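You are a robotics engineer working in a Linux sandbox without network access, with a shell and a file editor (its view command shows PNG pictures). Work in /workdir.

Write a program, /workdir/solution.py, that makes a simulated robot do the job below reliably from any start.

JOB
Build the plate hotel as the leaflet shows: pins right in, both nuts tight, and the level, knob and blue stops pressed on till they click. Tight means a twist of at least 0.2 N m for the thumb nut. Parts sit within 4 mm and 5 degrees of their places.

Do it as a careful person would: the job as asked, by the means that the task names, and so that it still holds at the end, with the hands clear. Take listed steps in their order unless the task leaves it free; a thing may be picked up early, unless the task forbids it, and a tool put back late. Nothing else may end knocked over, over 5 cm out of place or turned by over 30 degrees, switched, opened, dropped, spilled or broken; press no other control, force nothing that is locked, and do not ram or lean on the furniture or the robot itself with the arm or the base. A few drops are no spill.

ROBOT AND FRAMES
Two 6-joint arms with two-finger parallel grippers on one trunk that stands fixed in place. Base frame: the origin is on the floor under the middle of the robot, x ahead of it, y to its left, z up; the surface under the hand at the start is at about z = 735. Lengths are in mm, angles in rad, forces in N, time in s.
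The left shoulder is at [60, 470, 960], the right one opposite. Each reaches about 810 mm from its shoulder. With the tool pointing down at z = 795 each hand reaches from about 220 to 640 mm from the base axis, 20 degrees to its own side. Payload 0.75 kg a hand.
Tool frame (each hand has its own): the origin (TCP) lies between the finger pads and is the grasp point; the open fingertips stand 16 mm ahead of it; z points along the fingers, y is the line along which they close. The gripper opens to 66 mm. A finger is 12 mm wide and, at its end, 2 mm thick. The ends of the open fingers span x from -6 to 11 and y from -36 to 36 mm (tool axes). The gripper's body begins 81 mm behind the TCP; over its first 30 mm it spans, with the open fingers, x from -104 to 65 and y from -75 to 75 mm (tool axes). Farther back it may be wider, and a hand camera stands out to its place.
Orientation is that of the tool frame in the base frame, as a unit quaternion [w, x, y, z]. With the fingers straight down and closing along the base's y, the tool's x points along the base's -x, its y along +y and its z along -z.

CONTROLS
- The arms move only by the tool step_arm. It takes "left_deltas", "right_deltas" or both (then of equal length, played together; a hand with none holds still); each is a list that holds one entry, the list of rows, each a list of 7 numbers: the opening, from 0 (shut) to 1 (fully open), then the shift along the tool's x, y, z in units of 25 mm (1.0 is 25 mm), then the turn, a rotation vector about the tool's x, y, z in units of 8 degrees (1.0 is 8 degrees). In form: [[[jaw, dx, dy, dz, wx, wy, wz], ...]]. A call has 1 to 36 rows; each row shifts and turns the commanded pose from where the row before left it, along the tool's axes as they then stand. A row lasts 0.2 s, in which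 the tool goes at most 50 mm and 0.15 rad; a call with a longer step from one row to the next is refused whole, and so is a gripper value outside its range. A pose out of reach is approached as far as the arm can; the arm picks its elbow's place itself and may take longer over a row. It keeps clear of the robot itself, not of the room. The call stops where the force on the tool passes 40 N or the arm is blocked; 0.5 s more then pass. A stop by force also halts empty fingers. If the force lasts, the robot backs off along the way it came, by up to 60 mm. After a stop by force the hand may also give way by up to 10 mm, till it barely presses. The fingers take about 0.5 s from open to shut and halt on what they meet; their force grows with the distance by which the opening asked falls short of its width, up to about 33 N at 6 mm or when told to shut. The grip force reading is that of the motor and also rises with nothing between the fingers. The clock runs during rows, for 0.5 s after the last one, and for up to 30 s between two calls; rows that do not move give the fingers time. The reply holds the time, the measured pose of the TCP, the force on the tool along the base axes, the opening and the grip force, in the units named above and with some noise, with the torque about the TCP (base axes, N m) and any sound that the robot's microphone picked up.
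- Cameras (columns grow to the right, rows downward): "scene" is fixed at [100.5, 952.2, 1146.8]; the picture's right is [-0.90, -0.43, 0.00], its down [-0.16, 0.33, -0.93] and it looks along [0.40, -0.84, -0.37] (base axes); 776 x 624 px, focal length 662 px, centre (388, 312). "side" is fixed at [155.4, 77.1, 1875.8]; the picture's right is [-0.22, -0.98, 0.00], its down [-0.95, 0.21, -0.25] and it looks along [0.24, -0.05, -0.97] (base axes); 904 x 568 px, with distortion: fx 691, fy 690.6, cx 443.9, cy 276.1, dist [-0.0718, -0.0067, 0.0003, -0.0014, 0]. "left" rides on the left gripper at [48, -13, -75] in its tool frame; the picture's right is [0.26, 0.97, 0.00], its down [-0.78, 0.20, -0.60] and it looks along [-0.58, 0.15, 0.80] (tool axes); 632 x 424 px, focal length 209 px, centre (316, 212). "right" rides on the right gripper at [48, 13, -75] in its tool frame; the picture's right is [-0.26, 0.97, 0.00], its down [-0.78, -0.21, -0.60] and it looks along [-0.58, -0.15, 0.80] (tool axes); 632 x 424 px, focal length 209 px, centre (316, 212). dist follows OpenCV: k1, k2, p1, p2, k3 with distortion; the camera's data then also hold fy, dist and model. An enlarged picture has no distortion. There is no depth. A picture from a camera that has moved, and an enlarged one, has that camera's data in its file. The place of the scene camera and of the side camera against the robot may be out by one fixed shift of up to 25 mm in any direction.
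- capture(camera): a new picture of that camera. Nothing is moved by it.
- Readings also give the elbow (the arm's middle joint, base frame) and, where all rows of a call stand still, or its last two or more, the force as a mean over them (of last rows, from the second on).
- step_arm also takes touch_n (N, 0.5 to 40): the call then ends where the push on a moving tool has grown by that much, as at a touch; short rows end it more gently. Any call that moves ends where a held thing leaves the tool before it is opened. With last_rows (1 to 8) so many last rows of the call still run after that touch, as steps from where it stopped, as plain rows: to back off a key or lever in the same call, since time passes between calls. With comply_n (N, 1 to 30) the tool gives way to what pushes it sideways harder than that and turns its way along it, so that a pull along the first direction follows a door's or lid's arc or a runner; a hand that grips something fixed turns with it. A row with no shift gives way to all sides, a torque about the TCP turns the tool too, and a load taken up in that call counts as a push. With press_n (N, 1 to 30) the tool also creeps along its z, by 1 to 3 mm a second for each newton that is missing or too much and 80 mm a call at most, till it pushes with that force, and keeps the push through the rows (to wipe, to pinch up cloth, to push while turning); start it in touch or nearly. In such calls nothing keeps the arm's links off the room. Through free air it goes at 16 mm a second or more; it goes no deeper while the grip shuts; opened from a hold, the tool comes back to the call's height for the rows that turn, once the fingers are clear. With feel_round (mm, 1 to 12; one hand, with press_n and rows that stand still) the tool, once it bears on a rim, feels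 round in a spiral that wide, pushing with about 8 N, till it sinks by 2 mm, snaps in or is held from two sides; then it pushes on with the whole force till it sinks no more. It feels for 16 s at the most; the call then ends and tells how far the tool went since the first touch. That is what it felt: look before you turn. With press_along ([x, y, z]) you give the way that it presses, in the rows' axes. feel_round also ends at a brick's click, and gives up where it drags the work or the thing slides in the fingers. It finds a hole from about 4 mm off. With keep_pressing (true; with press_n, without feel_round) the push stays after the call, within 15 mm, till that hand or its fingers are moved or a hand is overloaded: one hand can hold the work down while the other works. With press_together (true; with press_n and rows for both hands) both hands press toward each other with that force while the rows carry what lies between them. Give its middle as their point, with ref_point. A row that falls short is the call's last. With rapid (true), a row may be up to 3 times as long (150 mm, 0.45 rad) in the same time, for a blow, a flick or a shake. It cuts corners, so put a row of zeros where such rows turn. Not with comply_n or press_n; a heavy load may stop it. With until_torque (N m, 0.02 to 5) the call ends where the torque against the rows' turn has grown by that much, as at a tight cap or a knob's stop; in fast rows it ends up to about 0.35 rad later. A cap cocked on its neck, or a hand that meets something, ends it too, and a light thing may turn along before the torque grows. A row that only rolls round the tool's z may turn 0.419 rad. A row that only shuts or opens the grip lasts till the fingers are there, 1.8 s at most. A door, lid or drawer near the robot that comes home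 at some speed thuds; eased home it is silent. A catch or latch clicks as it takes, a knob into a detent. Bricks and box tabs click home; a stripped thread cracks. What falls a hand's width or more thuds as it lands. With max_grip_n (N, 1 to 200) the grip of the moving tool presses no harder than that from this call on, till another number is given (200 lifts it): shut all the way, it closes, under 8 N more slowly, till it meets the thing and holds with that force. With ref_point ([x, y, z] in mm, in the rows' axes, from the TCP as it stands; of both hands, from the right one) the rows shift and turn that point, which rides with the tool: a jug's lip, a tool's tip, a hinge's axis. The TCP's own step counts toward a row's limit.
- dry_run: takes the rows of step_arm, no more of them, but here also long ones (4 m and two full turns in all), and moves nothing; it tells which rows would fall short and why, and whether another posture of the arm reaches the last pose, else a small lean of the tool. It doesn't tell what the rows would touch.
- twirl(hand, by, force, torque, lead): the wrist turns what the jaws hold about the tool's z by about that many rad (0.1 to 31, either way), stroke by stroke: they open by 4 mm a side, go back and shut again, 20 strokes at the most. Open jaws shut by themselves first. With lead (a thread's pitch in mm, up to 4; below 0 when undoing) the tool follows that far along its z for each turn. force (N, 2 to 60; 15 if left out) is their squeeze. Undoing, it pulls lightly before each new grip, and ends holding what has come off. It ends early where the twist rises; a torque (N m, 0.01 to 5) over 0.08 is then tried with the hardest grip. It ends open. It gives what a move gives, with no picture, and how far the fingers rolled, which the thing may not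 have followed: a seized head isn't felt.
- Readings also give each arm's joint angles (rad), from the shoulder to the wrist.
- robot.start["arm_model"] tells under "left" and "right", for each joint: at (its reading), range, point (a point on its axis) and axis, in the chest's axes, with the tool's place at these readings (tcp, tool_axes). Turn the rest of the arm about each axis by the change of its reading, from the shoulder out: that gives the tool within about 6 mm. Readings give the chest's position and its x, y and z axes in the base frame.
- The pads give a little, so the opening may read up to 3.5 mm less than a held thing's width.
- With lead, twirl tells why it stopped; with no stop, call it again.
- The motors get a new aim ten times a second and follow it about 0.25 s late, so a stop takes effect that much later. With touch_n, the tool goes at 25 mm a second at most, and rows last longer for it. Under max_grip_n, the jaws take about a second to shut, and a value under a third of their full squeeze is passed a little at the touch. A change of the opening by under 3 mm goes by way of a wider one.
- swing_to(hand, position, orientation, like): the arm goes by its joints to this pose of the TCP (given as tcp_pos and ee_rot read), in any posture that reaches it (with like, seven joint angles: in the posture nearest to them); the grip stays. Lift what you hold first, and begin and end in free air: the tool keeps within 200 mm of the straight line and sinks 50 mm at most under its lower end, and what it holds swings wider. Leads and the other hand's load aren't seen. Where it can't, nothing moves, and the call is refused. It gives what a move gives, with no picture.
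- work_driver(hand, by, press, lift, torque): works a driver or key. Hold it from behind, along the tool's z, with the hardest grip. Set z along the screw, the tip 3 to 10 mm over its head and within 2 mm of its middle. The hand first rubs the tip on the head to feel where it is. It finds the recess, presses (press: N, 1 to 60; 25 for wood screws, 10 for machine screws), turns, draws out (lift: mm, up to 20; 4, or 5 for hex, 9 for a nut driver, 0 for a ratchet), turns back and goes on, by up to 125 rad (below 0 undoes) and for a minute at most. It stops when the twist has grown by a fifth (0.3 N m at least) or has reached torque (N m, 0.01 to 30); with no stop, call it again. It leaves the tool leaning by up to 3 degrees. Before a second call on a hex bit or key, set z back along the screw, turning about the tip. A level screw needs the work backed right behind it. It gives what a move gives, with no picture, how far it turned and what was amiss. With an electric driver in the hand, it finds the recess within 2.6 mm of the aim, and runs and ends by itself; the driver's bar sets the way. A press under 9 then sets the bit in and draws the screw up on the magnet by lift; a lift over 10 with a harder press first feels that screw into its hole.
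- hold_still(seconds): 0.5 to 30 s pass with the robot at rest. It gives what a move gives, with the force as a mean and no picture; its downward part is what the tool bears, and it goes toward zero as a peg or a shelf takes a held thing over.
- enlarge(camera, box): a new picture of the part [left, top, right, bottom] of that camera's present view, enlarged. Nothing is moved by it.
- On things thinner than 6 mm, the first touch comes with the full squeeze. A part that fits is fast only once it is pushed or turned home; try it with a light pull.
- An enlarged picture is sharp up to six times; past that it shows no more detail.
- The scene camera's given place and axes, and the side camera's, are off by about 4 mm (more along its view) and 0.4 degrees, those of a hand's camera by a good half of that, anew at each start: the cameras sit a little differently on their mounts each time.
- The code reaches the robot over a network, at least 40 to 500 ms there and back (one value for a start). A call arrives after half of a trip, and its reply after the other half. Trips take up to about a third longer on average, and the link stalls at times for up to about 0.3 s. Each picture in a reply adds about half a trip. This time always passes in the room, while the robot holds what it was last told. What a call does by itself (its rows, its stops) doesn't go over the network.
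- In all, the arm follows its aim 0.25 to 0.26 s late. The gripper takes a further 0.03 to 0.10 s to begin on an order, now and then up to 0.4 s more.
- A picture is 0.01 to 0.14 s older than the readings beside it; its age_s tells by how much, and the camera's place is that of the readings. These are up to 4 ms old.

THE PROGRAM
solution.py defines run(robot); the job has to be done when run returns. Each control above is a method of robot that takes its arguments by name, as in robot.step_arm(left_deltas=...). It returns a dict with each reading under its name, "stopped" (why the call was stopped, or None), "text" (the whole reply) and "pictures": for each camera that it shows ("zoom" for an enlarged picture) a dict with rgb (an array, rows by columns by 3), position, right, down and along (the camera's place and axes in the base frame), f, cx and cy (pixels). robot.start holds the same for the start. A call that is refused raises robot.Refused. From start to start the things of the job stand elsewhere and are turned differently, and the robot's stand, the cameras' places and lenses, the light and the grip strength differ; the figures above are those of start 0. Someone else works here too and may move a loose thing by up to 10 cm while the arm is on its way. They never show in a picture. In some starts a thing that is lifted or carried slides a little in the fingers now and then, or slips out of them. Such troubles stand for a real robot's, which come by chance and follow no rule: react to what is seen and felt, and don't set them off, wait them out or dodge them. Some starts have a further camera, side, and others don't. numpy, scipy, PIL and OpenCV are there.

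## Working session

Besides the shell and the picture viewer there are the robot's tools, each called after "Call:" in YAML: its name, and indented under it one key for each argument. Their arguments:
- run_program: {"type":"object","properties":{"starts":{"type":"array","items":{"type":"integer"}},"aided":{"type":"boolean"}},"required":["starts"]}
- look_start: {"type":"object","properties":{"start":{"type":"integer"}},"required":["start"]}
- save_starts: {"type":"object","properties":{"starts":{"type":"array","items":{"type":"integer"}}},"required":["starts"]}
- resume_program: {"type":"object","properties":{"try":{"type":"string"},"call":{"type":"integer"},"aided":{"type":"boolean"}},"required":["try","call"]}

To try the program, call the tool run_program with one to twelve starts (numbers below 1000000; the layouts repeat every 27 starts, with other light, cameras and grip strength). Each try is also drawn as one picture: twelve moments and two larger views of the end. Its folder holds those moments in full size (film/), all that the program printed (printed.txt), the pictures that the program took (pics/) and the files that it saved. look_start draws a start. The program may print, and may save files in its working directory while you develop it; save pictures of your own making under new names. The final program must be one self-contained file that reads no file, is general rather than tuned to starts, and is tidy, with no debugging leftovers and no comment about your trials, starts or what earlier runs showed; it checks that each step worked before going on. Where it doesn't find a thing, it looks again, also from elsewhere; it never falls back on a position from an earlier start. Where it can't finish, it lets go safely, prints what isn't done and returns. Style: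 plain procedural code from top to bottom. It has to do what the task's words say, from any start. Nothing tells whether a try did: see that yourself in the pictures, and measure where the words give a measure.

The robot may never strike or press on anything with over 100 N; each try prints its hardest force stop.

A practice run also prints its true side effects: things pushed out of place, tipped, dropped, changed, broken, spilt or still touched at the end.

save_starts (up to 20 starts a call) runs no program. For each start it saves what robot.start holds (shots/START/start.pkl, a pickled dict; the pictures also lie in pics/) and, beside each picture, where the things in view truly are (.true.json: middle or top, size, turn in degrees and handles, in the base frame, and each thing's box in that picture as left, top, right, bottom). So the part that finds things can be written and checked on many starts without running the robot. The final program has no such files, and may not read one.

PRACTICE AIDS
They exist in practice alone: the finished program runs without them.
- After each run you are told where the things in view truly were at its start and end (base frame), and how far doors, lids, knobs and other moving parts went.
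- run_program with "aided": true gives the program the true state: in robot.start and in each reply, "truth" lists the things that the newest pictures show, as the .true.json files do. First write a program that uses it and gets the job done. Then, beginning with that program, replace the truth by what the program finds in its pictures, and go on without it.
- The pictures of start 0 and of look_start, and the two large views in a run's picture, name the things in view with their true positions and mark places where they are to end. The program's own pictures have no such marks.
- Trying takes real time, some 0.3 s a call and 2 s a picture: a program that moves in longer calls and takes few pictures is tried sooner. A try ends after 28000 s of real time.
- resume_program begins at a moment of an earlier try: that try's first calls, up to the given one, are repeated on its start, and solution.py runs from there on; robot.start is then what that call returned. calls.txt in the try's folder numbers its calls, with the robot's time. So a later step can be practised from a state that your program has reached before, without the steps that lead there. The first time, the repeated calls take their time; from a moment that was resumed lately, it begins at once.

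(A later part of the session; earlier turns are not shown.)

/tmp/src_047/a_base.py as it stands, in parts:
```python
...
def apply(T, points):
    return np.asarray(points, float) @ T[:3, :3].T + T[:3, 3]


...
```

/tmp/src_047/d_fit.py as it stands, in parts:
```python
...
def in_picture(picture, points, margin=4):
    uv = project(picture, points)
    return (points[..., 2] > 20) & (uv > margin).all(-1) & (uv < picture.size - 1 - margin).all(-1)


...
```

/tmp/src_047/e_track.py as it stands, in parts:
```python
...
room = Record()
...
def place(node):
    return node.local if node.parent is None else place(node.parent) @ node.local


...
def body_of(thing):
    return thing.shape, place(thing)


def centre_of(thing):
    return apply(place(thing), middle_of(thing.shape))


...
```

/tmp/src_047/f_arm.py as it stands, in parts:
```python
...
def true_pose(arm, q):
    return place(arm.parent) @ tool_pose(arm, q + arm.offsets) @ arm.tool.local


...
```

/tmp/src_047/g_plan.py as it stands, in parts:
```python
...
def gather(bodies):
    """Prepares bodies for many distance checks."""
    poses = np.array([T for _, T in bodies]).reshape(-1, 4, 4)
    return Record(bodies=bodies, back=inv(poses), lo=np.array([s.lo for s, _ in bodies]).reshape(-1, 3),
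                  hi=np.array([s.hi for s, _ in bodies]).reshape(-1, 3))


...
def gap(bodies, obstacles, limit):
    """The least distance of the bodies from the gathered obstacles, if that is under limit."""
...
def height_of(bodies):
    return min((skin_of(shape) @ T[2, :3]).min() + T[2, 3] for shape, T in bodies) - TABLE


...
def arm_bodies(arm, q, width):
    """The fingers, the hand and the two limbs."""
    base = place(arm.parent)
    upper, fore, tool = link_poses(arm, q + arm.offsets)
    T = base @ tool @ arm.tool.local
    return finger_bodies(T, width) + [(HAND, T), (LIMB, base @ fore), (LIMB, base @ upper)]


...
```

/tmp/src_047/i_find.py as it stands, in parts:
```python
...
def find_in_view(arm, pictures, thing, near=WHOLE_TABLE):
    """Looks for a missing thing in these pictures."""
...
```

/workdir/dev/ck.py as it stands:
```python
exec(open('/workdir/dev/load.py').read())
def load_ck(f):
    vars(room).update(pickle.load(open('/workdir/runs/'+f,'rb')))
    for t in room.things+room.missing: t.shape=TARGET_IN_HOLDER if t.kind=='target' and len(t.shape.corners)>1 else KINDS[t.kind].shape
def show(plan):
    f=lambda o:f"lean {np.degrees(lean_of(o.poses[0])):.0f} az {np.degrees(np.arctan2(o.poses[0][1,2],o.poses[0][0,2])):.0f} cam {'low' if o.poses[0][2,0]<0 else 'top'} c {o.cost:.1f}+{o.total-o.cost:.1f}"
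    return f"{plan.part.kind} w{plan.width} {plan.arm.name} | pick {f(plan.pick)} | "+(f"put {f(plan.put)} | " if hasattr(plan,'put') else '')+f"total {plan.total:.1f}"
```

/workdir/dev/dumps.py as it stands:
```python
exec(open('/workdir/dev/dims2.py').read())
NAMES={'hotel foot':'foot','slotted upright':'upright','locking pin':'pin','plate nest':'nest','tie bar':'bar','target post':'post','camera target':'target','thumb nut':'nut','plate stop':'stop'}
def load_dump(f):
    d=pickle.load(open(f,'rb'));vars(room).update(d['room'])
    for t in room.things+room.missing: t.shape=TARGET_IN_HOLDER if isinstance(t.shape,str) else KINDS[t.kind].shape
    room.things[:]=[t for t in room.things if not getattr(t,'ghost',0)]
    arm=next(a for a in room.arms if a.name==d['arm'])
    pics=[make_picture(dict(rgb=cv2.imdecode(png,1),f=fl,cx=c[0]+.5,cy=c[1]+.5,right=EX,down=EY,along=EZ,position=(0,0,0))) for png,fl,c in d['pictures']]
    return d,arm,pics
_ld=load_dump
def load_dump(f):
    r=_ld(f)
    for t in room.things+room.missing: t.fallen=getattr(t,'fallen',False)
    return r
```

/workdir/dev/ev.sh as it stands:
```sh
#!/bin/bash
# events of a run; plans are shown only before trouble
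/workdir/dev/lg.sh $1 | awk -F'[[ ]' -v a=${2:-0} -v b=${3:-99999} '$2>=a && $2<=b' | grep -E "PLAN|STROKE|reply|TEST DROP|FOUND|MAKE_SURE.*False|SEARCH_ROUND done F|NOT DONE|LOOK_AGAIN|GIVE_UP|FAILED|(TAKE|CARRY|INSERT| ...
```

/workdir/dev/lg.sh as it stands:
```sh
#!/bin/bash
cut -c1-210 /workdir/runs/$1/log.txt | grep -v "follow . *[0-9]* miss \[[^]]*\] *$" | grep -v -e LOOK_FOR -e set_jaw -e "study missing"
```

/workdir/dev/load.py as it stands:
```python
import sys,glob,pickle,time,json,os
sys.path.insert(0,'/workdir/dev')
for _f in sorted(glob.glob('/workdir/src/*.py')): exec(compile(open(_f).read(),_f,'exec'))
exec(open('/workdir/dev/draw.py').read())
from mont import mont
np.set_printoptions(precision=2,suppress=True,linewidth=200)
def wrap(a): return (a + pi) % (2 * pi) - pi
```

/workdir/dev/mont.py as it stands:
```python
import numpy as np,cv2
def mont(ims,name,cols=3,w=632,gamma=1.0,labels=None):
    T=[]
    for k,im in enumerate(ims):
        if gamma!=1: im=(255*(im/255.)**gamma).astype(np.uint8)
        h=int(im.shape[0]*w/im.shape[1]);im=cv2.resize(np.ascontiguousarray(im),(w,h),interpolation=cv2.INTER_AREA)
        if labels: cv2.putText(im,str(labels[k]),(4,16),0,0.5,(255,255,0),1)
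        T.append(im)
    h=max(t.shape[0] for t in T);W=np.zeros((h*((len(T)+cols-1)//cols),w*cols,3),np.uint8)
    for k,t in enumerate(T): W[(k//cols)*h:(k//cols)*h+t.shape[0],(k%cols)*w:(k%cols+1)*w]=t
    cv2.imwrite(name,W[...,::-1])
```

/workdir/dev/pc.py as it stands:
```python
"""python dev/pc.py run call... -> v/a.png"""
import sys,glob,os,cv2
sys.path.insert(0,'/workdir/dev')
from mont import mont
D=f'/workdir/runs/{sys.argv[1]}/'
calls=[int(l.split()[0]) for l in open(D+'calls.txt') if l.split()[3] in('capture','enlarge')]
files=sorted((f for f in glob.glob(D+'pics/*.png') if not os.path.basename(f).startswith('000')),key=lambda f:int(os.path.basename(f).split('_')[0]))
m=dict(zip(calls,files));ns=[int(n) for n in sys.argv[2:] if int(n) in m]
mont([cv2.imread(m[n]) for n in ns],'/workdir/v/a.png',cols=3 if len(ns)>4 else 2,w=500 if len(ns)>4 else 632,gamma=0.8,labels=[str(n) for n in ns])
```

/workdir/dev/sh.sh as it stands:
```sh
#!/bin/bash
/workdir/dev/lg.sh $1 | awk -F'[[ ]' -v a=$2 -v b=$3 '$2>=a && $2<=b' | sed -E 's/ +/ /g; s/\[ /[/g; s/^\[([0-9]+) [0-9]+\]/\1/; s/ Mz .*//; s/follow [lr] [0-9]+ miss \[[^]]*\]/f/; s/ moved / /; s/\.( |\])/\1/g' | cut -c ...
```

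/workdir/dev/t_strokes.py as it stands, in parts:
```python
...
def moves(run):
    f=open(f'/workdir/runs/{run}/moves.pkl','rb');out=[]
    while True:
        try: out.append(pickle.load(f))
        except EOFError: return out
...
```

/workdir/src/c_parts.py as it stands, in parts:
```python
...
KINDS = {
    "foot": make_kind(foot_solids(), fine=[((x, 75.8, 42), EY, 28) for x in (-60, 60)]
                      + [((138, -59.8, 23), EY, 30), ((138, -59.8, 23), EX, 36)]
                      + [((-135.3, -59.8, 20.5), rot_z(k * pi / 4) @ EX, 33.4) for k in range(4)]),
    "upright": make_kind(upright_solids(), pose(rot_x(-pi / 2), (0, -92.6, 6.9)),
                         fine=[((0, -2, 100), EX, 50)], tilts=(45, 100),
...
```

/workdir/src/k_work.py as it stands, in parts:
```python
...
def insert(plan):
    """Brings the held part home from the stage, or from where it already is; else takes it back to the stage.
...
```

```bash
cd /workdir; sed -i 's/TEST DROP|/TEST DROP|PASS|/' dev/ev.sh; for s in 2 4 5 7 12 13 14 16; do echo "== $s"; bash dev/ev.sh 048_start$s | grep -v -E "travel FAILED|CARRY False|GIVE_UP|^  ok|reply.*test drop|TEST DROP upright" | cut -c1-130 | head -40; done
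```

```text
== 2
62 PLAN upright@[462 211] left -> [483 -24 749] t 0.5
     70 glide FAILED
     78 FOUND upright [461 211 746] up [0 0 1] yaw 6
     81 FOUND upright [461 211 746] up [0 0 1] yaw 6
     81 TEST DROP truth [(array([455., 214., 747]), 90), (array([428., -373., 747]), 90)]
81 PLAN upright@[461 211] left -> [483 -24 749] t 0.6
     96 FOUND upright [567 24 748] up [-0 -0 1] yaw -163
     99 FOUND upright [567 24 748] up [0 -0 1] yaw -163
     99 TEST DROP truth [(array([564., 28., 747]), 90), (array([428., -373., 747]), 90)]
120 PLAN upright@[470 204] left -> [483 -24 749] t 0.5
     135 FOUND upright [310 97 775] up [1 -0.1 -0 ] yaw 98
     138 MAKE_SURE upright False
     144 FOUND upright [313 84 774] up [-1 0.1 0 ] yaw -98
     147 FOUND upright [312 83 773] up [-1 0.1 0 ] yaw -93
     147 TEST DROP truth [(array([308., 85., 774]), 82), (array([428., -373., 747]), 90)]
202 PLAN upright@[426 -377] right -> [482 -144 749] t 0.6
     234 CHECKPOINT 234 end
== 4
32 PLAN upright@[482 295] left -> [529 25 749] t 0.5
     41 FOUND upright [466 352 747] up [0 -0 1] yaw -9
     41 LOOK_AGAIN None
     41 TAKE False
41 PLAN upright@[466 352] left -> [529 25 749] t 0.5
     57 FOUND upright [583 230 734] up [0.1 0.1 -1 ] yaw 98
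     60 MAKE_SURE upright False
     63 FOUND upright [574 224 749] up [-0.1 0 -1 ] yaw 98
     66 FOUND upright [573 224 750] up [-0.2 -0 -1 ] yaw 98
     66 TEST DROP truth [(array([574., 228., 751]), 90), (array([485., -339., 747]), 90)]
66 PLAN upright@[481 -345] right -> [528 -95 749] t 0.5
     82 FOUND upright [600 -293 746] up [0 0 1] yaw -102
     85 FOUND upright [600 -293 746] up [-0 0 1] yaw -102
     85 TEST DROP truth [(array([574., 228., 751]), 90), (array([603., -287., 747]), 90)]
142 PLAN None
     142 PASS begins
     164 reply ['stopped in row 5 (right hand): the force on the tool passed its limit at 40 N (the reading']
     165 reply ['stopped in row 5 (right hand): the force on the tool passed its limit at 40 N (the reading']
     166 reply ['stopped in row 6 (right hand): the arm was blocked']
     178 PASS_OVER True
178 PLAN upright@[537 -390] right -> [529 25 749] t 4.1
     211 CHECKPOINT 211 end
== 5
32 PLAN upright@[486 -325] right -> [526 -91 749] t 0.5
64 PLAN upright@[493 265] left -> [527 29 749] t 0.7
95 PLAN upright@[448 360] left -> [527 27 749] t 1.3
     111 FOUND upright [579 280 748] up [0 0 1] yaw -60
     114 FOUND upright [579 281 738] up [-0 -0 -1] yaw 120
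     114 TEST DROP truth [(array([582., 282., 747]), 90), (array([525., -90., 853]), 0)]
114 PLAN None
     114 PASS begins
     127 LOOK_AGAIN None
     141 FOUND upright [547 263 746] up [0 0 1] yaw -59
     144 FOUND upright [535 256 746] up [-0 0 1] yaw 120
     144 TEST DROP truth [(array([551., 265., 747]), 90), (array([525., -90., 853]), 0)]
     144 PASS_OVER True
144 PLAN upright@[535 256] left -> [526 28 749] t 1.4
     150 LOOK_AGAIN None
     150 TAKE False
150 PLAN upright@[547 264] left -> [526 28 749] t 1.6
     181 CHECKPOINT 181 end
== 7
32 PLAN upright@[486 -332] right -> [534 -89 749] t 0.5
     53 FOUND upright [554 -294 744] up [-0 0 -1] yaw 50
     56 MAKE_SURE upright False
     56 TEST DROP truth [(array([485., 279., 747]), 90), (array([549., -292., 747]), 90)]
     56 SEARCH_ROUND done False
56 PLAN upright@[489 282] left -> [534 31 749] t 0.5
     74 FOUND upright [621 284 749] up [0 -0 1] yaw -65
     77 FOUND upright [621 285 747] up [-0 -0 1] yaw -65
     83 TEST DROP truth [(array([618., 282., 747]), 90), (array([549., -292., 747]), 90)]
     83 SEARCH_ROUND done False
104 PLAN upright@[516 374] left -> [533 32 749] t 0.5
     119 FOUND upright [602 284 746] up [-0.1 0 1 ] yaw -74
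     122 FOUND upright [601 283 747] up [0 -0 1] yaw -74
     128 TEST DROP truth [(array([598., 280., 747]), 90), (array([549., -292., 747]), 90)]
     128 SEARCH_ROUND done False
149 PLAN upright@[518 360] left -> [534 31 749] t 0.6
     180 CHECKPOINT 180 end
== 12
32 PLAN upright@[484 315] left -> [535 30 749] t 0.5
     42 reply ['stopped in row 7 (left hand): the held thing left the tool']
     42 glide FAILED
     50 FOUND upright [482 315 745] up [-0 0 1] yaw -7
     53 FOUND upright [482 315 746] up [-0 -0 1] yaw -7
     53 TEST DROP truth [(array([477., 314., 747]), 90), (array([481., -322., 747]), 90)]
53 PLAN upright@[482 315] left -> [534 30 749] t 0.7
     68 FOUND upright [637 158 747] up [-0 0 1] yaw -143
     71 FOUND upright [637 159 748] up [-0 -0 1] yaw -143
     71 TEST DROP truth [(array([632., 158., 747]), 90), (array([481., -322., 747]), 90)]
93 PLAN upright@[496 310] left -> [534 30 749] t 0.5
     114 TEST DROP truth [(array([704., 401., 747]), 90), (array([481., -322., 747]), 90)]
     114 SEARCH_ROUND done False
114 PLAN upright@[485 -324] right -> [534 -90 749] t 1.0
     147 CHECKPOINT 147 end
== 13
32 PLAN ASIDE nut@[610 -93] right -> [600 -123 735] t 1.2
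     35 glide FAILED
     39 TAKE False
63 PLAN upright@[486 -384] right -> [530 -84 749] t 0.5
     96 LOOK_AGAIN None
96 PLAN upright@[496 284] left -> [528 36 749] t 0.5
     107 reply ['heard: thud']
     118 TEST DROP truth [(array([531., 88., 803]), 63), (array([661., -284., 747]), 90)]
     118 SEARCH_ROUND done False
118 PLAN upright@[661 -278] right -> [530 -85 749] t 1.3
     136 FOUND upright [574 -331 748] up [0 0 1] yaw -139
     139 FOUND upright [575 -331 746] up [0 0 1] yaw -139
     145 TEST DROP truth [(array([531., 88., 803]), 63), (array([572., -336., 747]), 90)]
     145 SEARCH_ROUND done False
145 PLAN upright@[575 -331] right -> [529 35 749] t 4.4
     183 PUSH_HOME False
     194 PUSH_HOME False
     221 PUSH_HOME False
     234 PUSH_HOME False
     266 CHECKPOINT 266 end
== 14
32 PLAN ASIDE nut@[604 -124] right -> [603 -153 735] t 1.2
     52 LOOK_AGAIN None
     52 TAKE False
52 PLAN ASIDE nut@[604 -125] right -> [600 -167 735] t 1.9
     70 LOOK_AGAIN None
     70 TAKE False
91 PLAN upright@[474 219] left -> [531 -21 749] t 0.6
     108 FOUND upright [490 74 755] up [0 0.2 -1 ] yaw -20
     111 FOUND upright [491 74 756] up [0 0.2 -1 ] yaw -20
     111 TEST DROP truth [(array([488., 74., 757]), 79), (array([539., -388., 747]), 90)]
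111 PLAN upright@[539 -390] right -> [531 -141 749] t 0.8
     129 FOUND upright [614 -479 758] up [-0 0.1 1 ] yaw -141
     132 FOUND upright [614 -479 758] up [0 0.1 1 ] yaw -142
     132 TEST DROP truth [(array([488., 74., 757]), 79), (array([614., -477., 757]), 84)]
132 PLAN upright@[614 -479] right -> [531 -141 749] t 1.4
     149 FOUND upright [513 -305 838] up [-0 1 0] yaw -117
     152 FOUND upright [513 -305 839] up [0 1 -0] yaw -117
     152 TEST DROP truth [(array([488., 74., 757]), 79), (array([512., -303., 839]), 0)]
183 PLAN None
     183 PASS begins
     218 PASS_OVER True
218 PLAN upright@[540 -440] right -> [531 -21 749] t 4.0
     251 CHECKPOINT 251 end
== 16
44 PLAN upright@[467 222] left -> [478 -21 749] t 0.5
     61 FOUND upright [416 39 760] up [0 -0 -1] yaw -44
     64 FOUND upright [416 39 761] up [0 -0 -1] yaw -44
     64 TEST DROP truth [(array([419., 40., 761]), 90), (array([477., -380., 747]), 90)]
64 PLAN upright@[475 -382] right -> [478 -141 749] t 0.6
     81 FOUND upright [534 -447 746] up [0.1 0 -1 ] yaw 30
     84 FOUND upright [534 -447 747] up [-0 0 -1] yaw 30
     84 TEST DROP truth [(array([419., 40., 761]), 90), (array([535., -446., 747]), 90)]
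84 PLAN None
     84 PASS begins
     104 reply ['heard: thud', 'stopped in row 12 (right hand): the held thing left the tool']
     115 TEST DROP truth [(array([309., 111., 749]), 90), (array([535., -446., 747]), 90)]
     115 SEARCH_ROUND done False
     115 PASS_OVER True
115 PLAN None
     115 PASS begins
     142 FOUND upright [306 112 756] up [0.1 0 1 ] yaw -67
     145 FOUND upright [306 111 748] up [-0.1 0 -1 ] yaw 113
     151 TEST DROP truth [(array([309., 111., 749]), 90), (array([196., -117., 814]), 141)]
     151 SEARCH_ROUND done False
     151 PASS_OVER True
151 PLAN None
     151 PASS begins
     151 PASS_OVER False
151 PLAN ASIDE bar@[240 -78] right -> [479 -407 735] t 1.0
     164 TAKE False
164 PLAN None
     164 PASS begins
     164 PASS_OVER False
186 PLAN None
     186 PASS begins
     186 PASS_OVER False
     187 CHECKPOINT 187 end
```

```bash
cd /workdir; bash dev/sh.sh 048_start4 142 178 | cut -c1-170; echo; bash dev/sh.sh 048_start16 84 106 | cut -c1-170; echo;  bash dev/sh.sh 048_start16 115 140 | cut -c1-170; echo;  bash dev/sh.sh 048_start14 183 218 | cut -c1-170
```

```text
142 see upright True [0.7 0.6 0.3] 0.3 n 315 0.90/270/1 0.90/270/0 0.90/269/0
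142 PLAN None 1.2s
142 PLAN None 1.3s
142 PASS begins
146 see upright True [0.5 0.2 0.4] 0.1 n 256 0.91/203/0 0.91/201/0 0.91/201/0
150 GRASP True
153 see upright True [-0 0.2 0.6] 0.3 n 234 0.87/181/2 0.86/182/1 0.87/183/0
153 TAKE True
157 see upright True [0.4 -0.8 0.5] 0.1 n 283 0.85/229/1 0.85/229/0 0.85/229/0
160 GRASP True
164 reply ['stopped in row 5 (right hand): the force on the tool passed its limit at 40 N (the reading']
164 follow r STOPPED 30 miss [-14 435.9 162.2] 
164 travel FAILED
165 reply ['stopped in row 5 (right hand): the force on the tool passed its limit at 40 N (the reading']
165 follow r STOPPED 29 miss [-26.1 423.9 143.3] 
165 travel FAILED
166 reply ['stopped in row 6 (right hand): the arm was blocked']
166 follow r STOPPED 28 miss [-49.8 404.4 128.6] 
166 travel FAILED
166 CARRY False
167 CARRY True
169 see upright True [-1.7 -0.7 -3 ] 3.6 n 293 0.86/235/45 0.87/239/13 0.88/241/2
173 shove None w 49.7 
174 relax None w 49.7 
178 see upright True [0.7 -0.2 0.2] 0.4 n 337 0.87/286/0 0.87/286/0 0.87/286/0
178 GIVE_UP None
178 PASS_OVER True
178 PLAN upright@[537 -390] right -> [529 25 749] | pick lean 22 az -120 cam low c 0.1+0.0 | put lean 68 az -1 cam top c 0.3+0.0 | total 4.1

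84 FOUND upright [534 -447 747] up [-0 0 -1] yaw 30
84 MAKE_SURE upright True
84 TEST DROP truth [(array([419., 40., 761]), 90), (array([535., -446., 747]), 90)]
84 SEARCH_ROUND done True
84 GIVE_UP None
84 PLAN None 2.9s
84 PLAN None 2.5s
84 PASS begins
88 see upright True [-1.1 2 -0.5] 0.2 n 224 0.94/178/3 0.93/176/1 0.93/175/0
91 GRASP True
93 see upright True [0.1 -0.1 0.2] 0.3 n 194 0.93/161/1 0.94/162/0 0.94/162/0
93 TAKE True
97 see upright True [3.2 2.2 -5.4] 0.9 n 301 0.74/195/24 0.76/208/11 0.77/209/2
100 GRASP True
104 reply ['heard: thud', 'stopped in row 12 (right hand): the held thing left the tool']
104 follow r STOPPED 20 miss [-126.2 50.9 108.7] 
104 travel FAILED
104 CARRY False
106 SEARCH_ROUND upright [437 -28 885]

115 not found upright
115 TEST DROP truth [(array([309., 111., 749]), 90), (array([535., -446., 747]), 90)]
115 SEARCH_ROUND done False
115 GIVE_UP None
115 PASS_OVER True
115 PLAN None 1.1s
115 PLAN None 1.3s
115 PASS begins
118 see upright True [0.4 0.3 -0.4] 0.2 n 253 0.93/202/0 0.93/201/0 0.93/202/0
121 GRASP True
124 see upright True [0.2 -0.4 0.4] 0.1 n 216 0.85/160/1 0.85/160/0 0.86/160/0
124 TAKE True
128 see upright True [-0.2 0.6 -0.1] 0.3 n 291 0.87/233/1 0.86/234/1 0.86/234/0
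132 GRASP True
139 SEARCH_ROUND upright [216 -139 847]

183 see upright True [0.1 0.1 -0.3] 0.1 n 314 0.93/277/0 0.93/277/1 0.93/277/0
183 PLAN None 1.3s
183 PLAN None 1.2s
183 PASS begins
187 see upright True [-0.3 1.2 -0.1] 0.2 n 244 0.90/203/2 0.90/203/2 0.91/203/1
192 GRASP True
195 see upright True [0.2 0.7 0.7] 0.3 n 232 0.93/195/3 0.93/194/1 0.93/195/0
195 TAKE True
199 see upright True [1 -1.2 -0.2] 0.4 n 287 0.84/225/3 0.84/226/2 0.84/225/0
203 GRASP True
207 CARRY True
209 see upright True [0.3 -0.6 -0.1] 0.3 n 270 0.87/222/2 0.87/222/1 0.87/222/0
213 shove None w 49.6 
214 relax None w 49.6 
218 see upright True [-0.4 0.2 0.6] 0.3 n 330 0.88/264/0 0.88/264/0 0.88/264/0
218 GIVE_UP None
218 PASS_OVER True
218 PLAN upright@[540 -440] right -> [531 -21 749] | pick lean 23 az 109 cam low c 0.1+0.0 | put lean 68 az -0 cam top c 0.1+0.0 | total 4.0
```

```bash
cd /workdir; grep -E "^\[(15[6-9]|16[0-7]) " runs/048_start4/log.txt | cut -c1-150; echo; grep -E "^\[(9[6-9]|10[0-4]) " runs/048_start16/log.txt | cut -c1-150; echo;  grep -E "^\[(12[7-9]|13[0-9]) " runs/048_start16/log.txt | cut -c1-150; python dev/pc.py 048_start4 156 2>&1 | tail -1
```

```text
[157 372]     see upright True moved [ 0.4 -0.8  0.5] 0.1 n 283 0.85/229/1 0.85/229/0 0.85/229/0
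[158 375]      follow r  4 miss [ 2.7 -2.  -0.5] 
[159 376]      follow r  2 miss [-0.4  0.4  0.5] 
[160 378]     set_jaw None w 49.5 
[160 378]    GRASP True
[161 380]    set_jaw None w 61.5 
[162 382]     follow l  7 miss [2.8 0.5 3.7] 
[163 386]     follow l  15 miss [1.9 0.1 0.1] 
[164 390]             reply ['stopped in row 5 (right hand): the force on the tool passed its limit at 40 N (the reading']
[164 390]       follow r STOPPED 30 miss [-14.  435.9 162.2] 
[164 390]      travel FAILED
[165 394]             reply ['stopped in row 5 (right hand): the force on the tool passed its limit at 40 N (the reading']
[165 394]       follow r STOPPED 29 miss [-26.1 423.9 143.3] 
[165 394]      travel FAILED
[166 399]             reply ['stopped in row 6 (right hand): the arm was blocked']
[166 399]       follow r STOPPED 28 miss [-49.8 404.4 128.6] 
[166 399]      travel FAILED
[166 399]     CARRY False
[167 408]       follow r  34 miss [-2.8  0.6 -2.8] 
[167 408]     CARRY True

[97 244]     see upright True moved [ 3.2  2.2 -5.4] 0.9 n 301 0.74/195/24 0.76/208/11 0.77/209/2
[98 246]      follow r  5 miss [-0.3 -0.7 -1.3] 
[99 247]      follow r  2 miss [ 0.8 -0.1 -0.3] 
[100 249]     set_jaw None w 49.6 
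[100 249]    GRASP True
[101 250]    set_jaw None w 61.6 
[102 252]     follow l  7 miss [-0.1  0.4  3.5] 
[103 257]     follow l  22 miss [ 1.7 -0.8 -0.3] 
[104 261]             reply ['heard: thud', 'stopped in row 12 (right hand): the held thing left the tool']
[104 261]       follow r STOPPED 20 miss [-126.2   50.9  108.7] 
[104 261]      travel FAILED
[104 261]     CARRY False

[128 319]     see upright True moved [-0.2  0.6 -0.1] 0.3 n 291 0.87/233/1 0.86/234/1 0.86/234/0
[129 321]      follow l  4 miss [ 3.1  1.9 -0.6] 
[130 322]      follow l  2 miss [-1.2  0.2 -0.4] 
[131 323]      follow l  1 miss [-0.2 -0.4  0.2] 
[132 324]     set_jaw None w 49.6 
[132 324]    GRASP True
[133 325]    set_jaw None w 61.7 
[134 328]     follow r  7 miss [0.1 0.2 2.1] 
[135 331]     follow r  13 miss [-1.   1.6  0.5] 
[136 333]      follow l  4 miss [-0.5  0.4 -9.7] 
[137 338]      follow l  18 miss [ 1.  -1.5  6.1] 
[138 339]     set_jaw None w 61.7 
[139 342]      follow l  7 miss [ 0.9 -1.7  2.7] 
[139 342]     SEARCH_ROUND upright [ 216. -139.  847.]
```

```bash
cd /workdir; ls runs/048_start4/film | head -20; cat > /tmp/t1.py <<'EOF'
exec(open('/workdir/dev/ck.py').read())
load_ck('048_start4/ck_142.pkl')
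f=open('/workdir/runs/048_start4/moves.pkl','rb');M=[]
try:
    while 1: M.append(pickle.load(f))
except EOFError: pass
for m in M:
    if 365<m[7]<410:
        arm=next(a for a in room.arms if a.name==m[0])
        print(m[0],round(m[7]),'from',m[1][0],true_pose(arm,m[1][0])[:3,3].round(),'to',m[2][-1],true_pose(arm,m[2][-1])[:3,3].round(),'got',m[3],true_pose(arm,m[3])[:3,3].round(),np.round(m[5]),np.round(m[6],1))
for t in room.things: print(t.kind,centre_of(t).round(),end='; ')
EOF
python /tmp/t1.py
```

```text
00_0s.png
01_35s.png
02_76s.png
03_95s.png
04_123s.png
05_146s.png
06_187s.png
07_232s.png
08_292s.png
09_345s.png
10_434s.png
11_486s.png
left 367 from [0.41 0.62 1.52 0.08 0.67 0.49] [554. 243. 823.] to [0.38 0.78 1.13 1.17 1.22 1.24] [530.  93. 943.] got [0.38 0.77 1.13 1.16 1.22 1.25] [530.  94. 944.] [-7.  4. -3.] [ 0.  -0.   0.1]
right 372 from [-0.23 -0.61  1.9  -0.02  1.31 -0.77] [ 314. -542. 1154.] to [ 0.61  0.6   1.22  1.31  0.7  -1.54] [ 509.    9. 1014.] got [ 0.61  0.6   1.22  1.3   0.7  -1.54] [ 510.    9. 1017.] [-5. -5. -1.] [0.  0.1 0.1]
right 375 from [ 0.61  0.6   1.22  1.3   0.69 -1.54] [ 510.    9. 1017.] to [ 0.66  0.77  0.99  1.22  0.68 -1.41] [520.  55. 992.] got [ 0.66  0.78  0.98  1.22  0.68 -1.41] [523.  53. 992.] [-6. -4. -2.] [ 0. -0. -0.]
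right 376 from [ 0.66  0.78  0.98  1.22  0.68 -1.41] [523.  53. 992.] to [ 0.68  0.82  0.92  1.19  0.67 -1.37] [523.  66. 987.] got [ 0.68  0.82  0.92  1.2   0.68 -1.38] [522.  66. 988.] [-6. -5.  1.] [0.1 0.  0. ]
left 382 from [0.38 0.78 1.12 1.16 1.22 1.25] [531.  93. 944.] to [0.3  0.71 1.16 1.14 1.3  1.25] [538. 137. 967.] got [0.29 0.72 1.15 1.15 1.31 1.24] [541. 137. 971.] [ 8. -3. -0.] [-0.  -0.   0.1]
left 386 from [0.29 0.72 1.15 1.15 1.31 1.24] [541. 137. 971.] to [-0.25 -0.6   1.9   0.    1.3   1.24] [ 324.  536. 1154.] got [-0.25 -0.59  1.89 -0.    1.31  1.24] [ 326.  536. 1154.] [2. 0. 1.] [-0.   0.1 -0. ]
right 390 from [ 0.68  0.83  0.91  1.18  0.68 -1.36] [523.  66. 982.] to [ 0.33  1.05  0.94 -0.33  1.67 -0.62] [ 524. -381.  776.] got [ 0.68  0.83  1.02  1.18  0.68 -1.36] [510.  55. 938.] [-4. -2.  0.] [-0.1 -0.  -0.1]
right 394 from [ 0.68  0.83  1.02  1.18  0.68 -1.36] [510.  55. 938.] to [ 0.33  1.05  0.94 -0.33  1.67 -0.62] [ 524. -381.  776.] got [ 0.67  0.8   1.12  1.2   0.68 -1.4 ] [498.  43. 919.] [-5. -3.  1.] [-0.  -0.1 -0.1]
right 399 from [ 0.67  0.8   1.12  1.2   0.68 -1.4 ] [498.  43. 919.] to [ 0.33  1.05  0.94 -0.33  1.67 -0.62] [ 524. -381.  776.] got [ 0.67  0.73  1.26  1.19  0.68 -1.4 ] [474.  24. 905.] [-3. -3.  0.] [ 0.  -0.  -0.1]
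right 408 from [ 0.67  0.73  1.26  1.19  0.68 -1.4 ] [474.  24. 905.] to [-0.19  0.61  1.89  1.16  0.71  1.06] [ 511. -432.  776.] got [-0.19  0.61  1.89  1.16  0.7   1.07] [ 508. -431.  773.] [-3.  1.  0.] [-0.1  0.1 -0.1]
stand [-67.   1. 836.]; foot [452. -34. 762.]; leaflet [739. 184. 869.]; knob [569. 328. 749.]; level [500. 518. 744.]; stop [550. 252. 744.]; stop [560. 202. 744.]; nut [605. 162. 744.]; nest [323. 243. 756.]; nest [327. 443. 755.]; bar [267. -47. 746.]; pin [ 288. -173.  743.]; post [ 647. -161.  764.]; stop [ 627. -339.  744.]; pin [303. 151. 743.]; target [ 665. -492.  768.]; nut [ 677. -256.  744.]; nest [ 333. -280.  755.]; nest [ 337. -458.  755.]; stop [ 673. -306.  744.]; upright [574. 224. 750.]; upright [523. -94. 853.]; 
```

View /workdir/runs/048_start4/film.png

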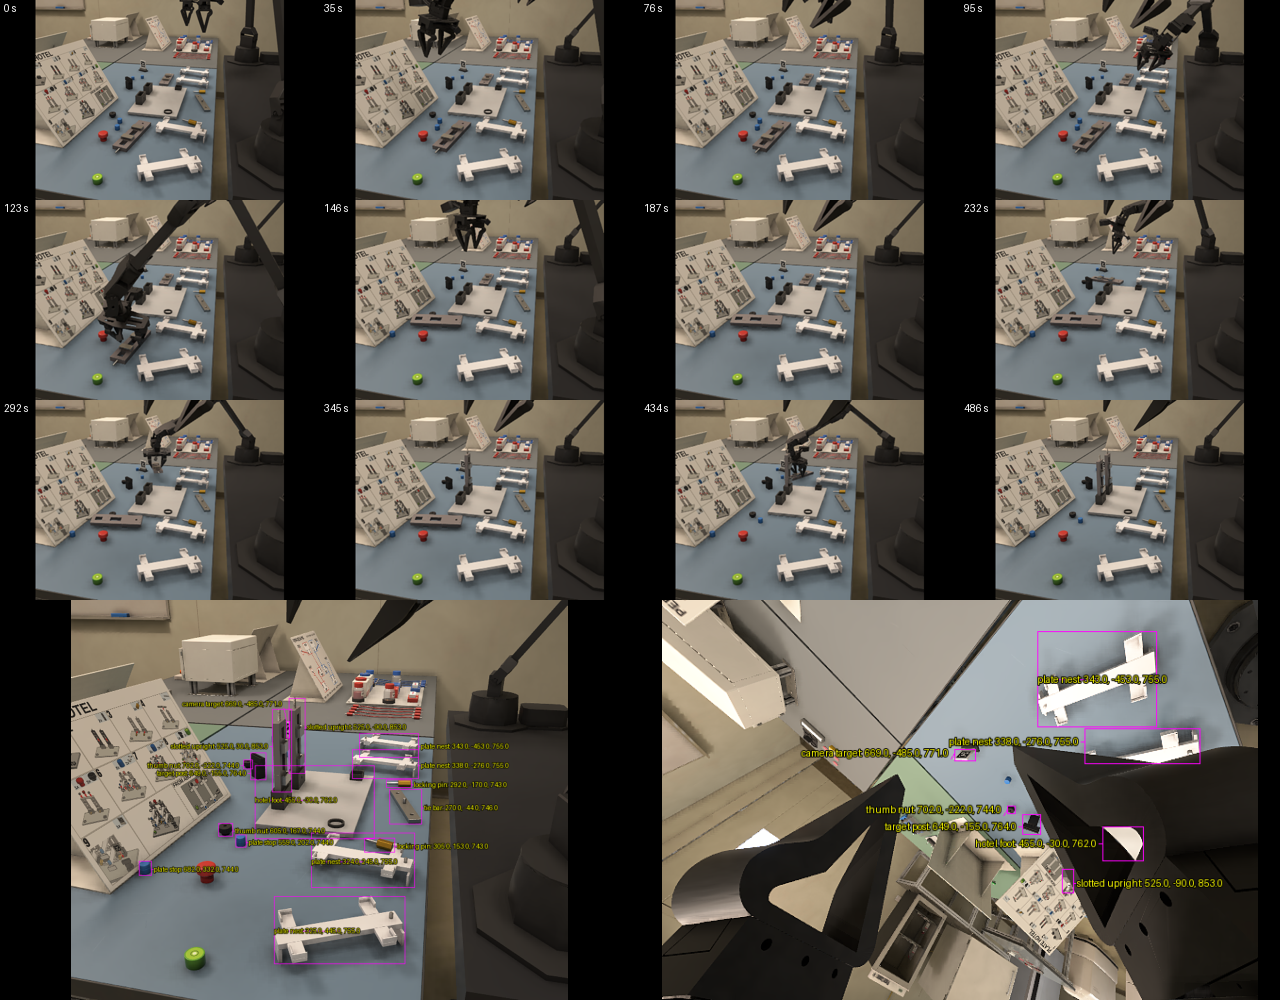

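```bash
cd /workdir; grep -E "^ *(16[2-7])\b" runs/048_start4/calls.txt | cut -c1-400; cat > /tmp/t1.py <<'EOF'
exec(open('/workdir/dev/ck.py').read())
load_ck('048_start4/ck_142.pkl')
f=open('/workdir/runs/048_start4/moves.pkl','rb');M=[]
try:
    while 1: M.append(pickle.load(f))
except EOFError: pass
for m in M:
    if 388<m[7]<392:
        arm=next(a for a in room.arms if a.name==m[0])
        for q in [m[1][0]]+m[2][:9]:
            T=true_pose(arm,q);print(q,T[:3,3].round(),T[:3,2],T[:3,0],gap(arm_bodies(arm,q,50),gather([body_of(t) for t in room.things if t.built]),100))
EOF
python /tmp/t1.py; ls runs/048_start4/pics | tr '\n' ' ' | tail -c 700
```

```text
162 382.0 s step_arm
163 386.1 s step_arm
164 390.4 s step_arm
165 394.5 s step_arm
166 398.8 s step_arm
167 408.0 s step_arm
[ 0.68  0.83  0.91  1.18  0.68 -1.36] [523.  66. 982.] [ 0.2   0.89 -0.42] [-0.02 -0.42 -0.91] 25.15002363524374
[ 0.68  0.8   0.93  1.18  0.68 -1.36] [520.  64. 998.] [ 0.2   0.89 -0.41] [-0.01 -0.41 -0.91] 33.431164073669436
[ 0.68  0.72  0.98  1.18  0.68 -1.36] [ 513.   58. 1027.] [ 0.21  0.9  -0.39] [ 0.01 -0.4  -0.92] 43.239845637502405
[ 0.68  0.63  1.03  1.18  0.68 -1.36] [ 502.   49. 1064.] [ 0.22  0.91 -0.36] [ 0.03 -0.38 -0.92] 67.54850298987924
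[ 0.68  0.54  1.09  1.18  0.68 -1.36] [ 489.   39. 1099.] [ 0.23  0.91 -0.34] [ 0.06 -0.36 -0.93] 96.89320150595483
[ 0.68  0.45  1.15  1.18  0.68 -1.36] [ 475.   27. 1133.] [ 0.24  0.92 -0.31] [ 0.08 -0.34 -0.94] 100
[ 0.68  0.35  1.21  1.18  0.68 -1.36] [ 458.   14. 1166.] [ 0.24  0.93 -0.28] [ 0.11 -0.32 -0.94] 100
[ 0.68  0.26  1.27  1.18  0.68 -1.36] [ 439.   -1. 1197.] [ 0.25  0.93 -0.26] [ 0.13 -0.3  -0.95] 100
[ 0.68  0.16  1.33  1.18  0.68 -1.36] [ 419.  -18. 1226.] [ 0.26  0.94 -0.23] [ 0.16 -0.27 -0.95] 100
[ 0.68  0.06  1.39  1.18  0.68 -1.36] [ 397.  -36. 1252.] [ 0.26  0.94 -0.2 ] [ 0.19 -0.25 -0.95] 100
.png 172_zoom.json 172_zoom.png 176_left.json 176_left.png 177_zoom.json 177_zoom.png 183_left.json 183_left.png 184_zoom.json 184_zoom.png 188_right.json 188_right.png 189_zoom.json 189_zoom.png 201_right.json 201_right.png 202_zoom.json 202_zoom.png 211_right.json 211_right.png 212_zoom.json 212_zoom.png 214_right.json 214_right.png 215_zoom.json 215_zoom.png 221_right.json 221_right.png 222_zoom.json 222_zoom.png 225_right.json 225_right.png 226_zoom.json 226_zoom.png 228_right.json 228_right.png 229_zoom.json 229_zoom.png 236_right.json 236_right.png 237_zoom.json 237_zoom.png 241_right.json 241_right.png 242_zoom.json 242_zoom.png 245_right.json 245_right.png 246_zoom.json 246_zoom.png 
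```

```bash
cd /workdir; ls runs/048_start7/dumps | head -30 | tr '\n' ' '; python - <<'EOF'
exec(open('/workdir/dev/dumps.py').read())
import glob
f=sorted(glob.glob('runs/048_start7/dumps/*'))[1]
d,arm,pics=load_dump(f)
print([t for t in d['truth'] if 'upright' in t['name']]);print(d.keys(),d['near'])
EOF
cat dev/dm.py | cut -c1-200; cat dev/draw.py | cut -c1-200
```

```text
0047_find_upright.pkl 0050_find_upright.pkl 0053_find_upright.pkl 0056_find_upright.pkl 0074_find_upright.pkl 0077_find_upright.pkl 0080_find_upright.pkl 0083_find_upright.pkl 0119_find_upright.pkl 0122_find_upright.pkl 0125_find_upright.pkl 0128_find_upright.pkl [{'name': 'slotted upright', 'centre': [485.0, 279.0, 747.0], 'size': [50.0, 23.0, 208.0], 'yaw': 0.0, 'tilt': 90, 'foot_top_z': [735.0, 758.0]}, {'name': 'slotted upright', 'centre': [549.0, -292.0, 747.0], 'size': [50.0, 23.0, 208.0], 'yaw': 50.0, 'tilt': 90, 'foot_top_z': [735.0, 758.0]}]
dict_keys(['room', 'arm', 'truth', 'pictures', 'near']) (np.float64(488.36771970158975), np.float64(-275.14859917387), 320)
import sys,glob,cv2,pickle
sys.path.insert(0,'/workdir/dev')
from mont import mont
ims=[];lab=[]
for n in sys.argv[2:]:
    n,_,k=n.partition(':')
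    d=pickle.load(open(glob.glob(f'/workdir/runs/{sys.argv[1]}/dumps/{int(n):04d}_*.pkl')[0],'rb'))
    for i,p in enumerate(d['pictures']):
        if k=='' or int(k)==i: ims.append(cv2.imdecode(p[0],1));lab.append(f'{n}:{i}')
mont(ims,'/workdir/v/a.png',cols=3 if len(ims)>4 else 2,w=500 if len(ims)>4 else 632,gamma=0.8,labels=lab)
def draw(pictures,groups,k=0,s=2,gamma=0.7):
    p=pictures[k]
    im=cv2.resize((255*(p.rgb/255.)**gamma).astype(np.uint8),None,fx=s,fy=s,interpolation=cv2.INTER_CUBIC)
    for g in groups:
        bodies,T=g[:2];bl=g[2] if len(g)>2 else ()
        S=edges_in_view([p],bodies,T,bl)
        if not len(S): continue
        J,miss,w,us=edge_equations([p],S,T,1)
        uv=(project(p,apply(T,S[:,:3]))+0.5)*s-0.5
        for u,ww in zip(uv,w): cv2.circle(im,(int(u[0]*8),int(u[1]*8)),8,(0,255,0) if ww>0.4 else (255,0,0),-1,cv2.LINE_AA,3)
    return im
```

```bash
cd /workdir; python - <<'EOF'
import sys,glob,cv2,pickle
sys.path.insert(0,'/workdir/dev')
from mont import mont
ims=[];lab=[]
for run,n,k in (('048_start7',47,0),('048_start7',53,0),('048_start7',56,-1),('048_start5',114,-1),('048_start4',66,-1),('048_start13',112,0),('048_start13',112,1),('048_start13',115,0),('048_start13',118,0)):
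    fs=glob.glob(f'/workdir/runs/{run}/dumps/{n:04d}_*.pkl')
    if not fs: print(run,n,sorted(f[-24:-17] for f in glob.glob(f'/workdir/runs/{run}/dumps/*')));continue
    d=pickle.load(open(fs[0],'rb'));ims.append(cv2.imdecode(d['pictures'][k][0],1));lab.append(f'{run[9:]}/{n}:{k}')
mont(ims,'/workdir/v/a.png',cols=3,w=520,gamma=0.8,labels=lab)
EOF
```

```text
(no output)
```

View /workdir/v/a.png

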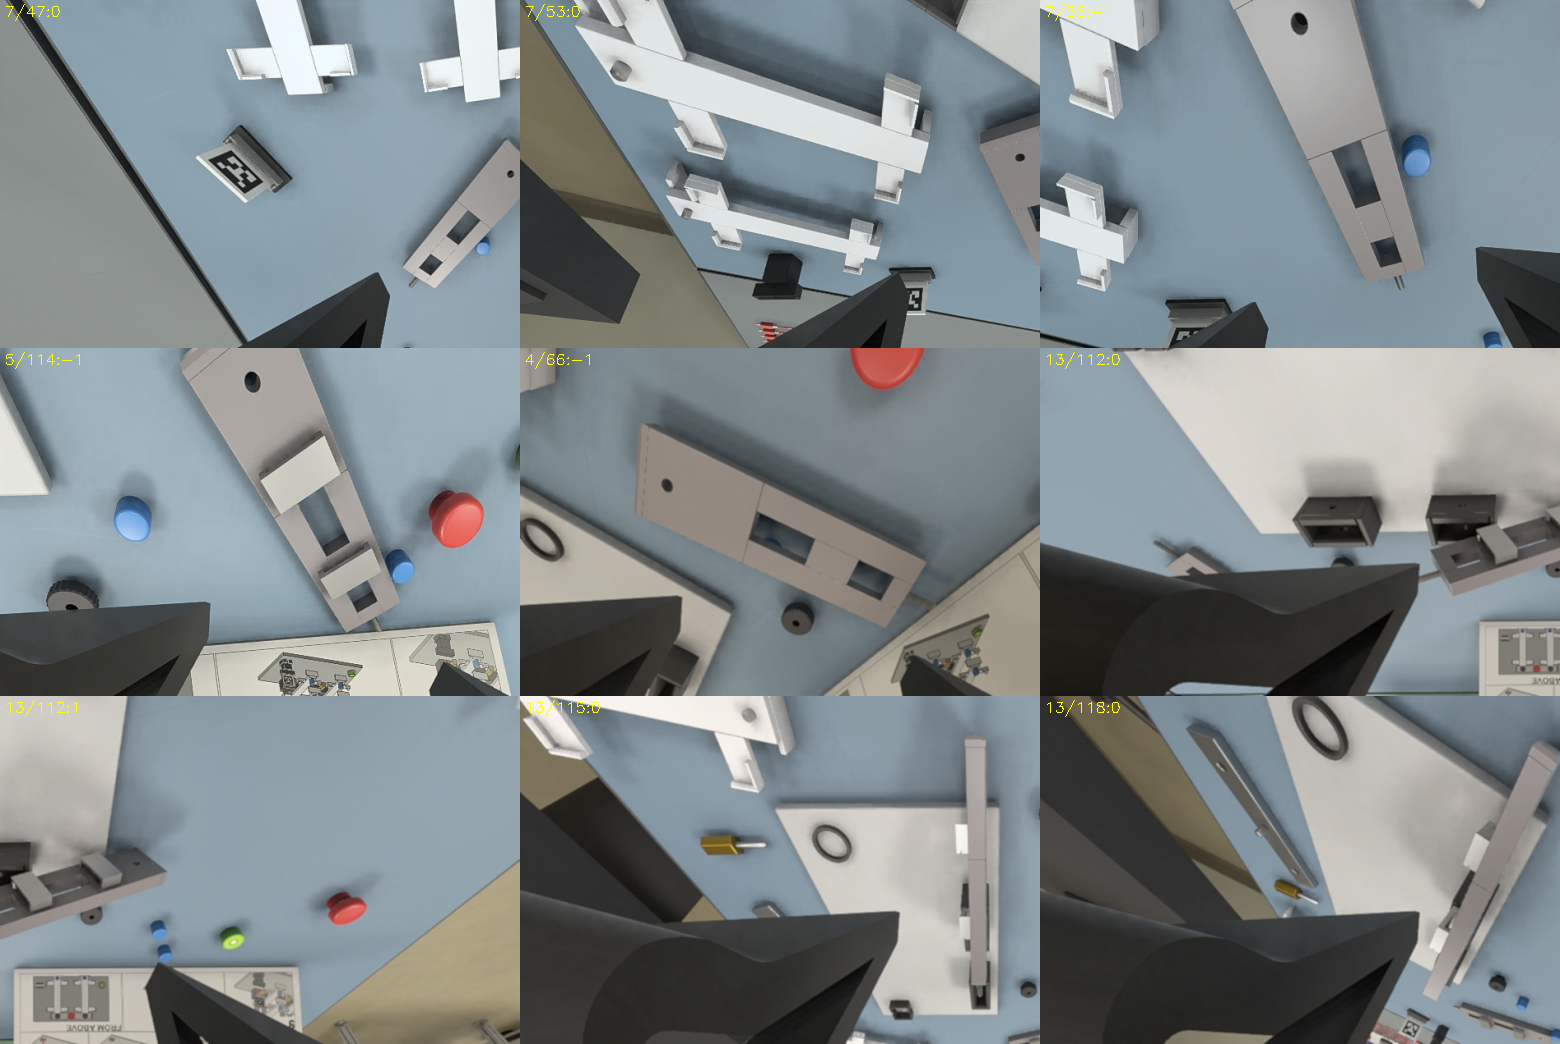

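```bash
cd /workdir; cat > dev/t_fall2.py <<'EOF'
exec(open('/workdir/dev/dumps.py').read())
# usage: t_fall2.py kind pattern [run:call ...]
kind=sys.argv[1];only=sys.argv[3:]
INV={v:k for k,v in NAMES.items()}
for f in sorted(glob.glob(f'/workdir/runs/{sys.argv[2]}/dumps/*find_{kind}.pkl')):
    tag=f.split('/')[-3].split('start')[1]+':'+str(int(f.split('/')[-1][:4]))
    if only and tag not in only: continue
    d,arm,pics=load_dump(f);room.verbose=bool(only) and 'V' in only
    thing=next(t for t in room.missing if t.kind==kind and t.fallen)
    known=[centre_of(t) for t in room.things if t.kind==kind]
    tr=[t for t in d['truth'] if t['name']==INV[kind] and all(norm(k-t['centre'])>25 for k in known)]
    seen=[np.mean([any(in_picture(p,apply(inv(place(arm.camera)),np.add(t['centre'],o))) for p in pics) for o in itertools.product((-40,40),(-40,40),(0,))]) for t in tr]
    if 'ALL' not in os.environ and not only and max(seen+[0])==0: continue
    t0=time.time();ok=find_in_view(arm,pics,thing,d['near'])
    msg=f'{tag:7s} r{d["near"][2]:.0f} {time.time()-t0:4.0f}s '
    if ok:
        m=centre_of(thing);t=min(tr,key=lambda t:norm(m-t['centre']),default=None)
        msg+=f'FOUND {m.round()} up {(place(thing)@inv(KINDS[kind].rest))[2,:3].round(1)} h {height_of([body_of(thing)]):.0f}'+(f' err {(m-t["centre"]).round()} tilt {t["tilt"]}' if t else ' FALSE')
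    else: msg+='-- '+str([(t['centre'],t['tilt'],s) for t,s in zip(tr,seen)])
    print(re.sub(r'\. ',' ',msg) if (re:=__import__('re')) else 0,flush=True)
EOF
python dev/t_fall2.py upright '048_*' 7:56 5:114 V | cut -c1-170 | awk '/True|FOUND|--/' | head -40; python dev/t_fall2.py upright '048_*' 13:112 13:115 V | cut -c1-170 | awk '$0~/FOUND|--/ || $0~/match 0\.[6-9]/' | head -50
```

```text
    upright [580.36 281.62 735.  ] 2.09 [0. 1. 0.] match 0.88 255 219 152.1 sur 0.7 shown 0.8 filled 0.92 weakest 0.76 True
5:114   r128    3s FOUND [579 281 738.] up [-0 -0 -1.] h -9 err [-3 -1 -9.] tilt 90
7:56    r128    2s -- [([549.0, -292.0, 747.0], 90, np.float64(1.0))]
13:112  r320    8s -- [([531.0, 88.0, 803.0], 63, np.float64(1.0))]
    upright [534.37  34.85 749.  ] 1.54 [1. 0. 0.] match 0.6 156 142 102.8 sur 16.5 shown 0.16 filled 1.0 weakest 0.11 False
    upright [535.87 123.35 749.  ] 1.58 [0. 0. 1.] match 0.61 224 180 124.0 sur 5.6 shown 0.36 filled 1.0 weakest 0.14 False
13:115  r320    5s -- [([531.0, 88.0, 803.0], 63, np.float64(1.0))]
```

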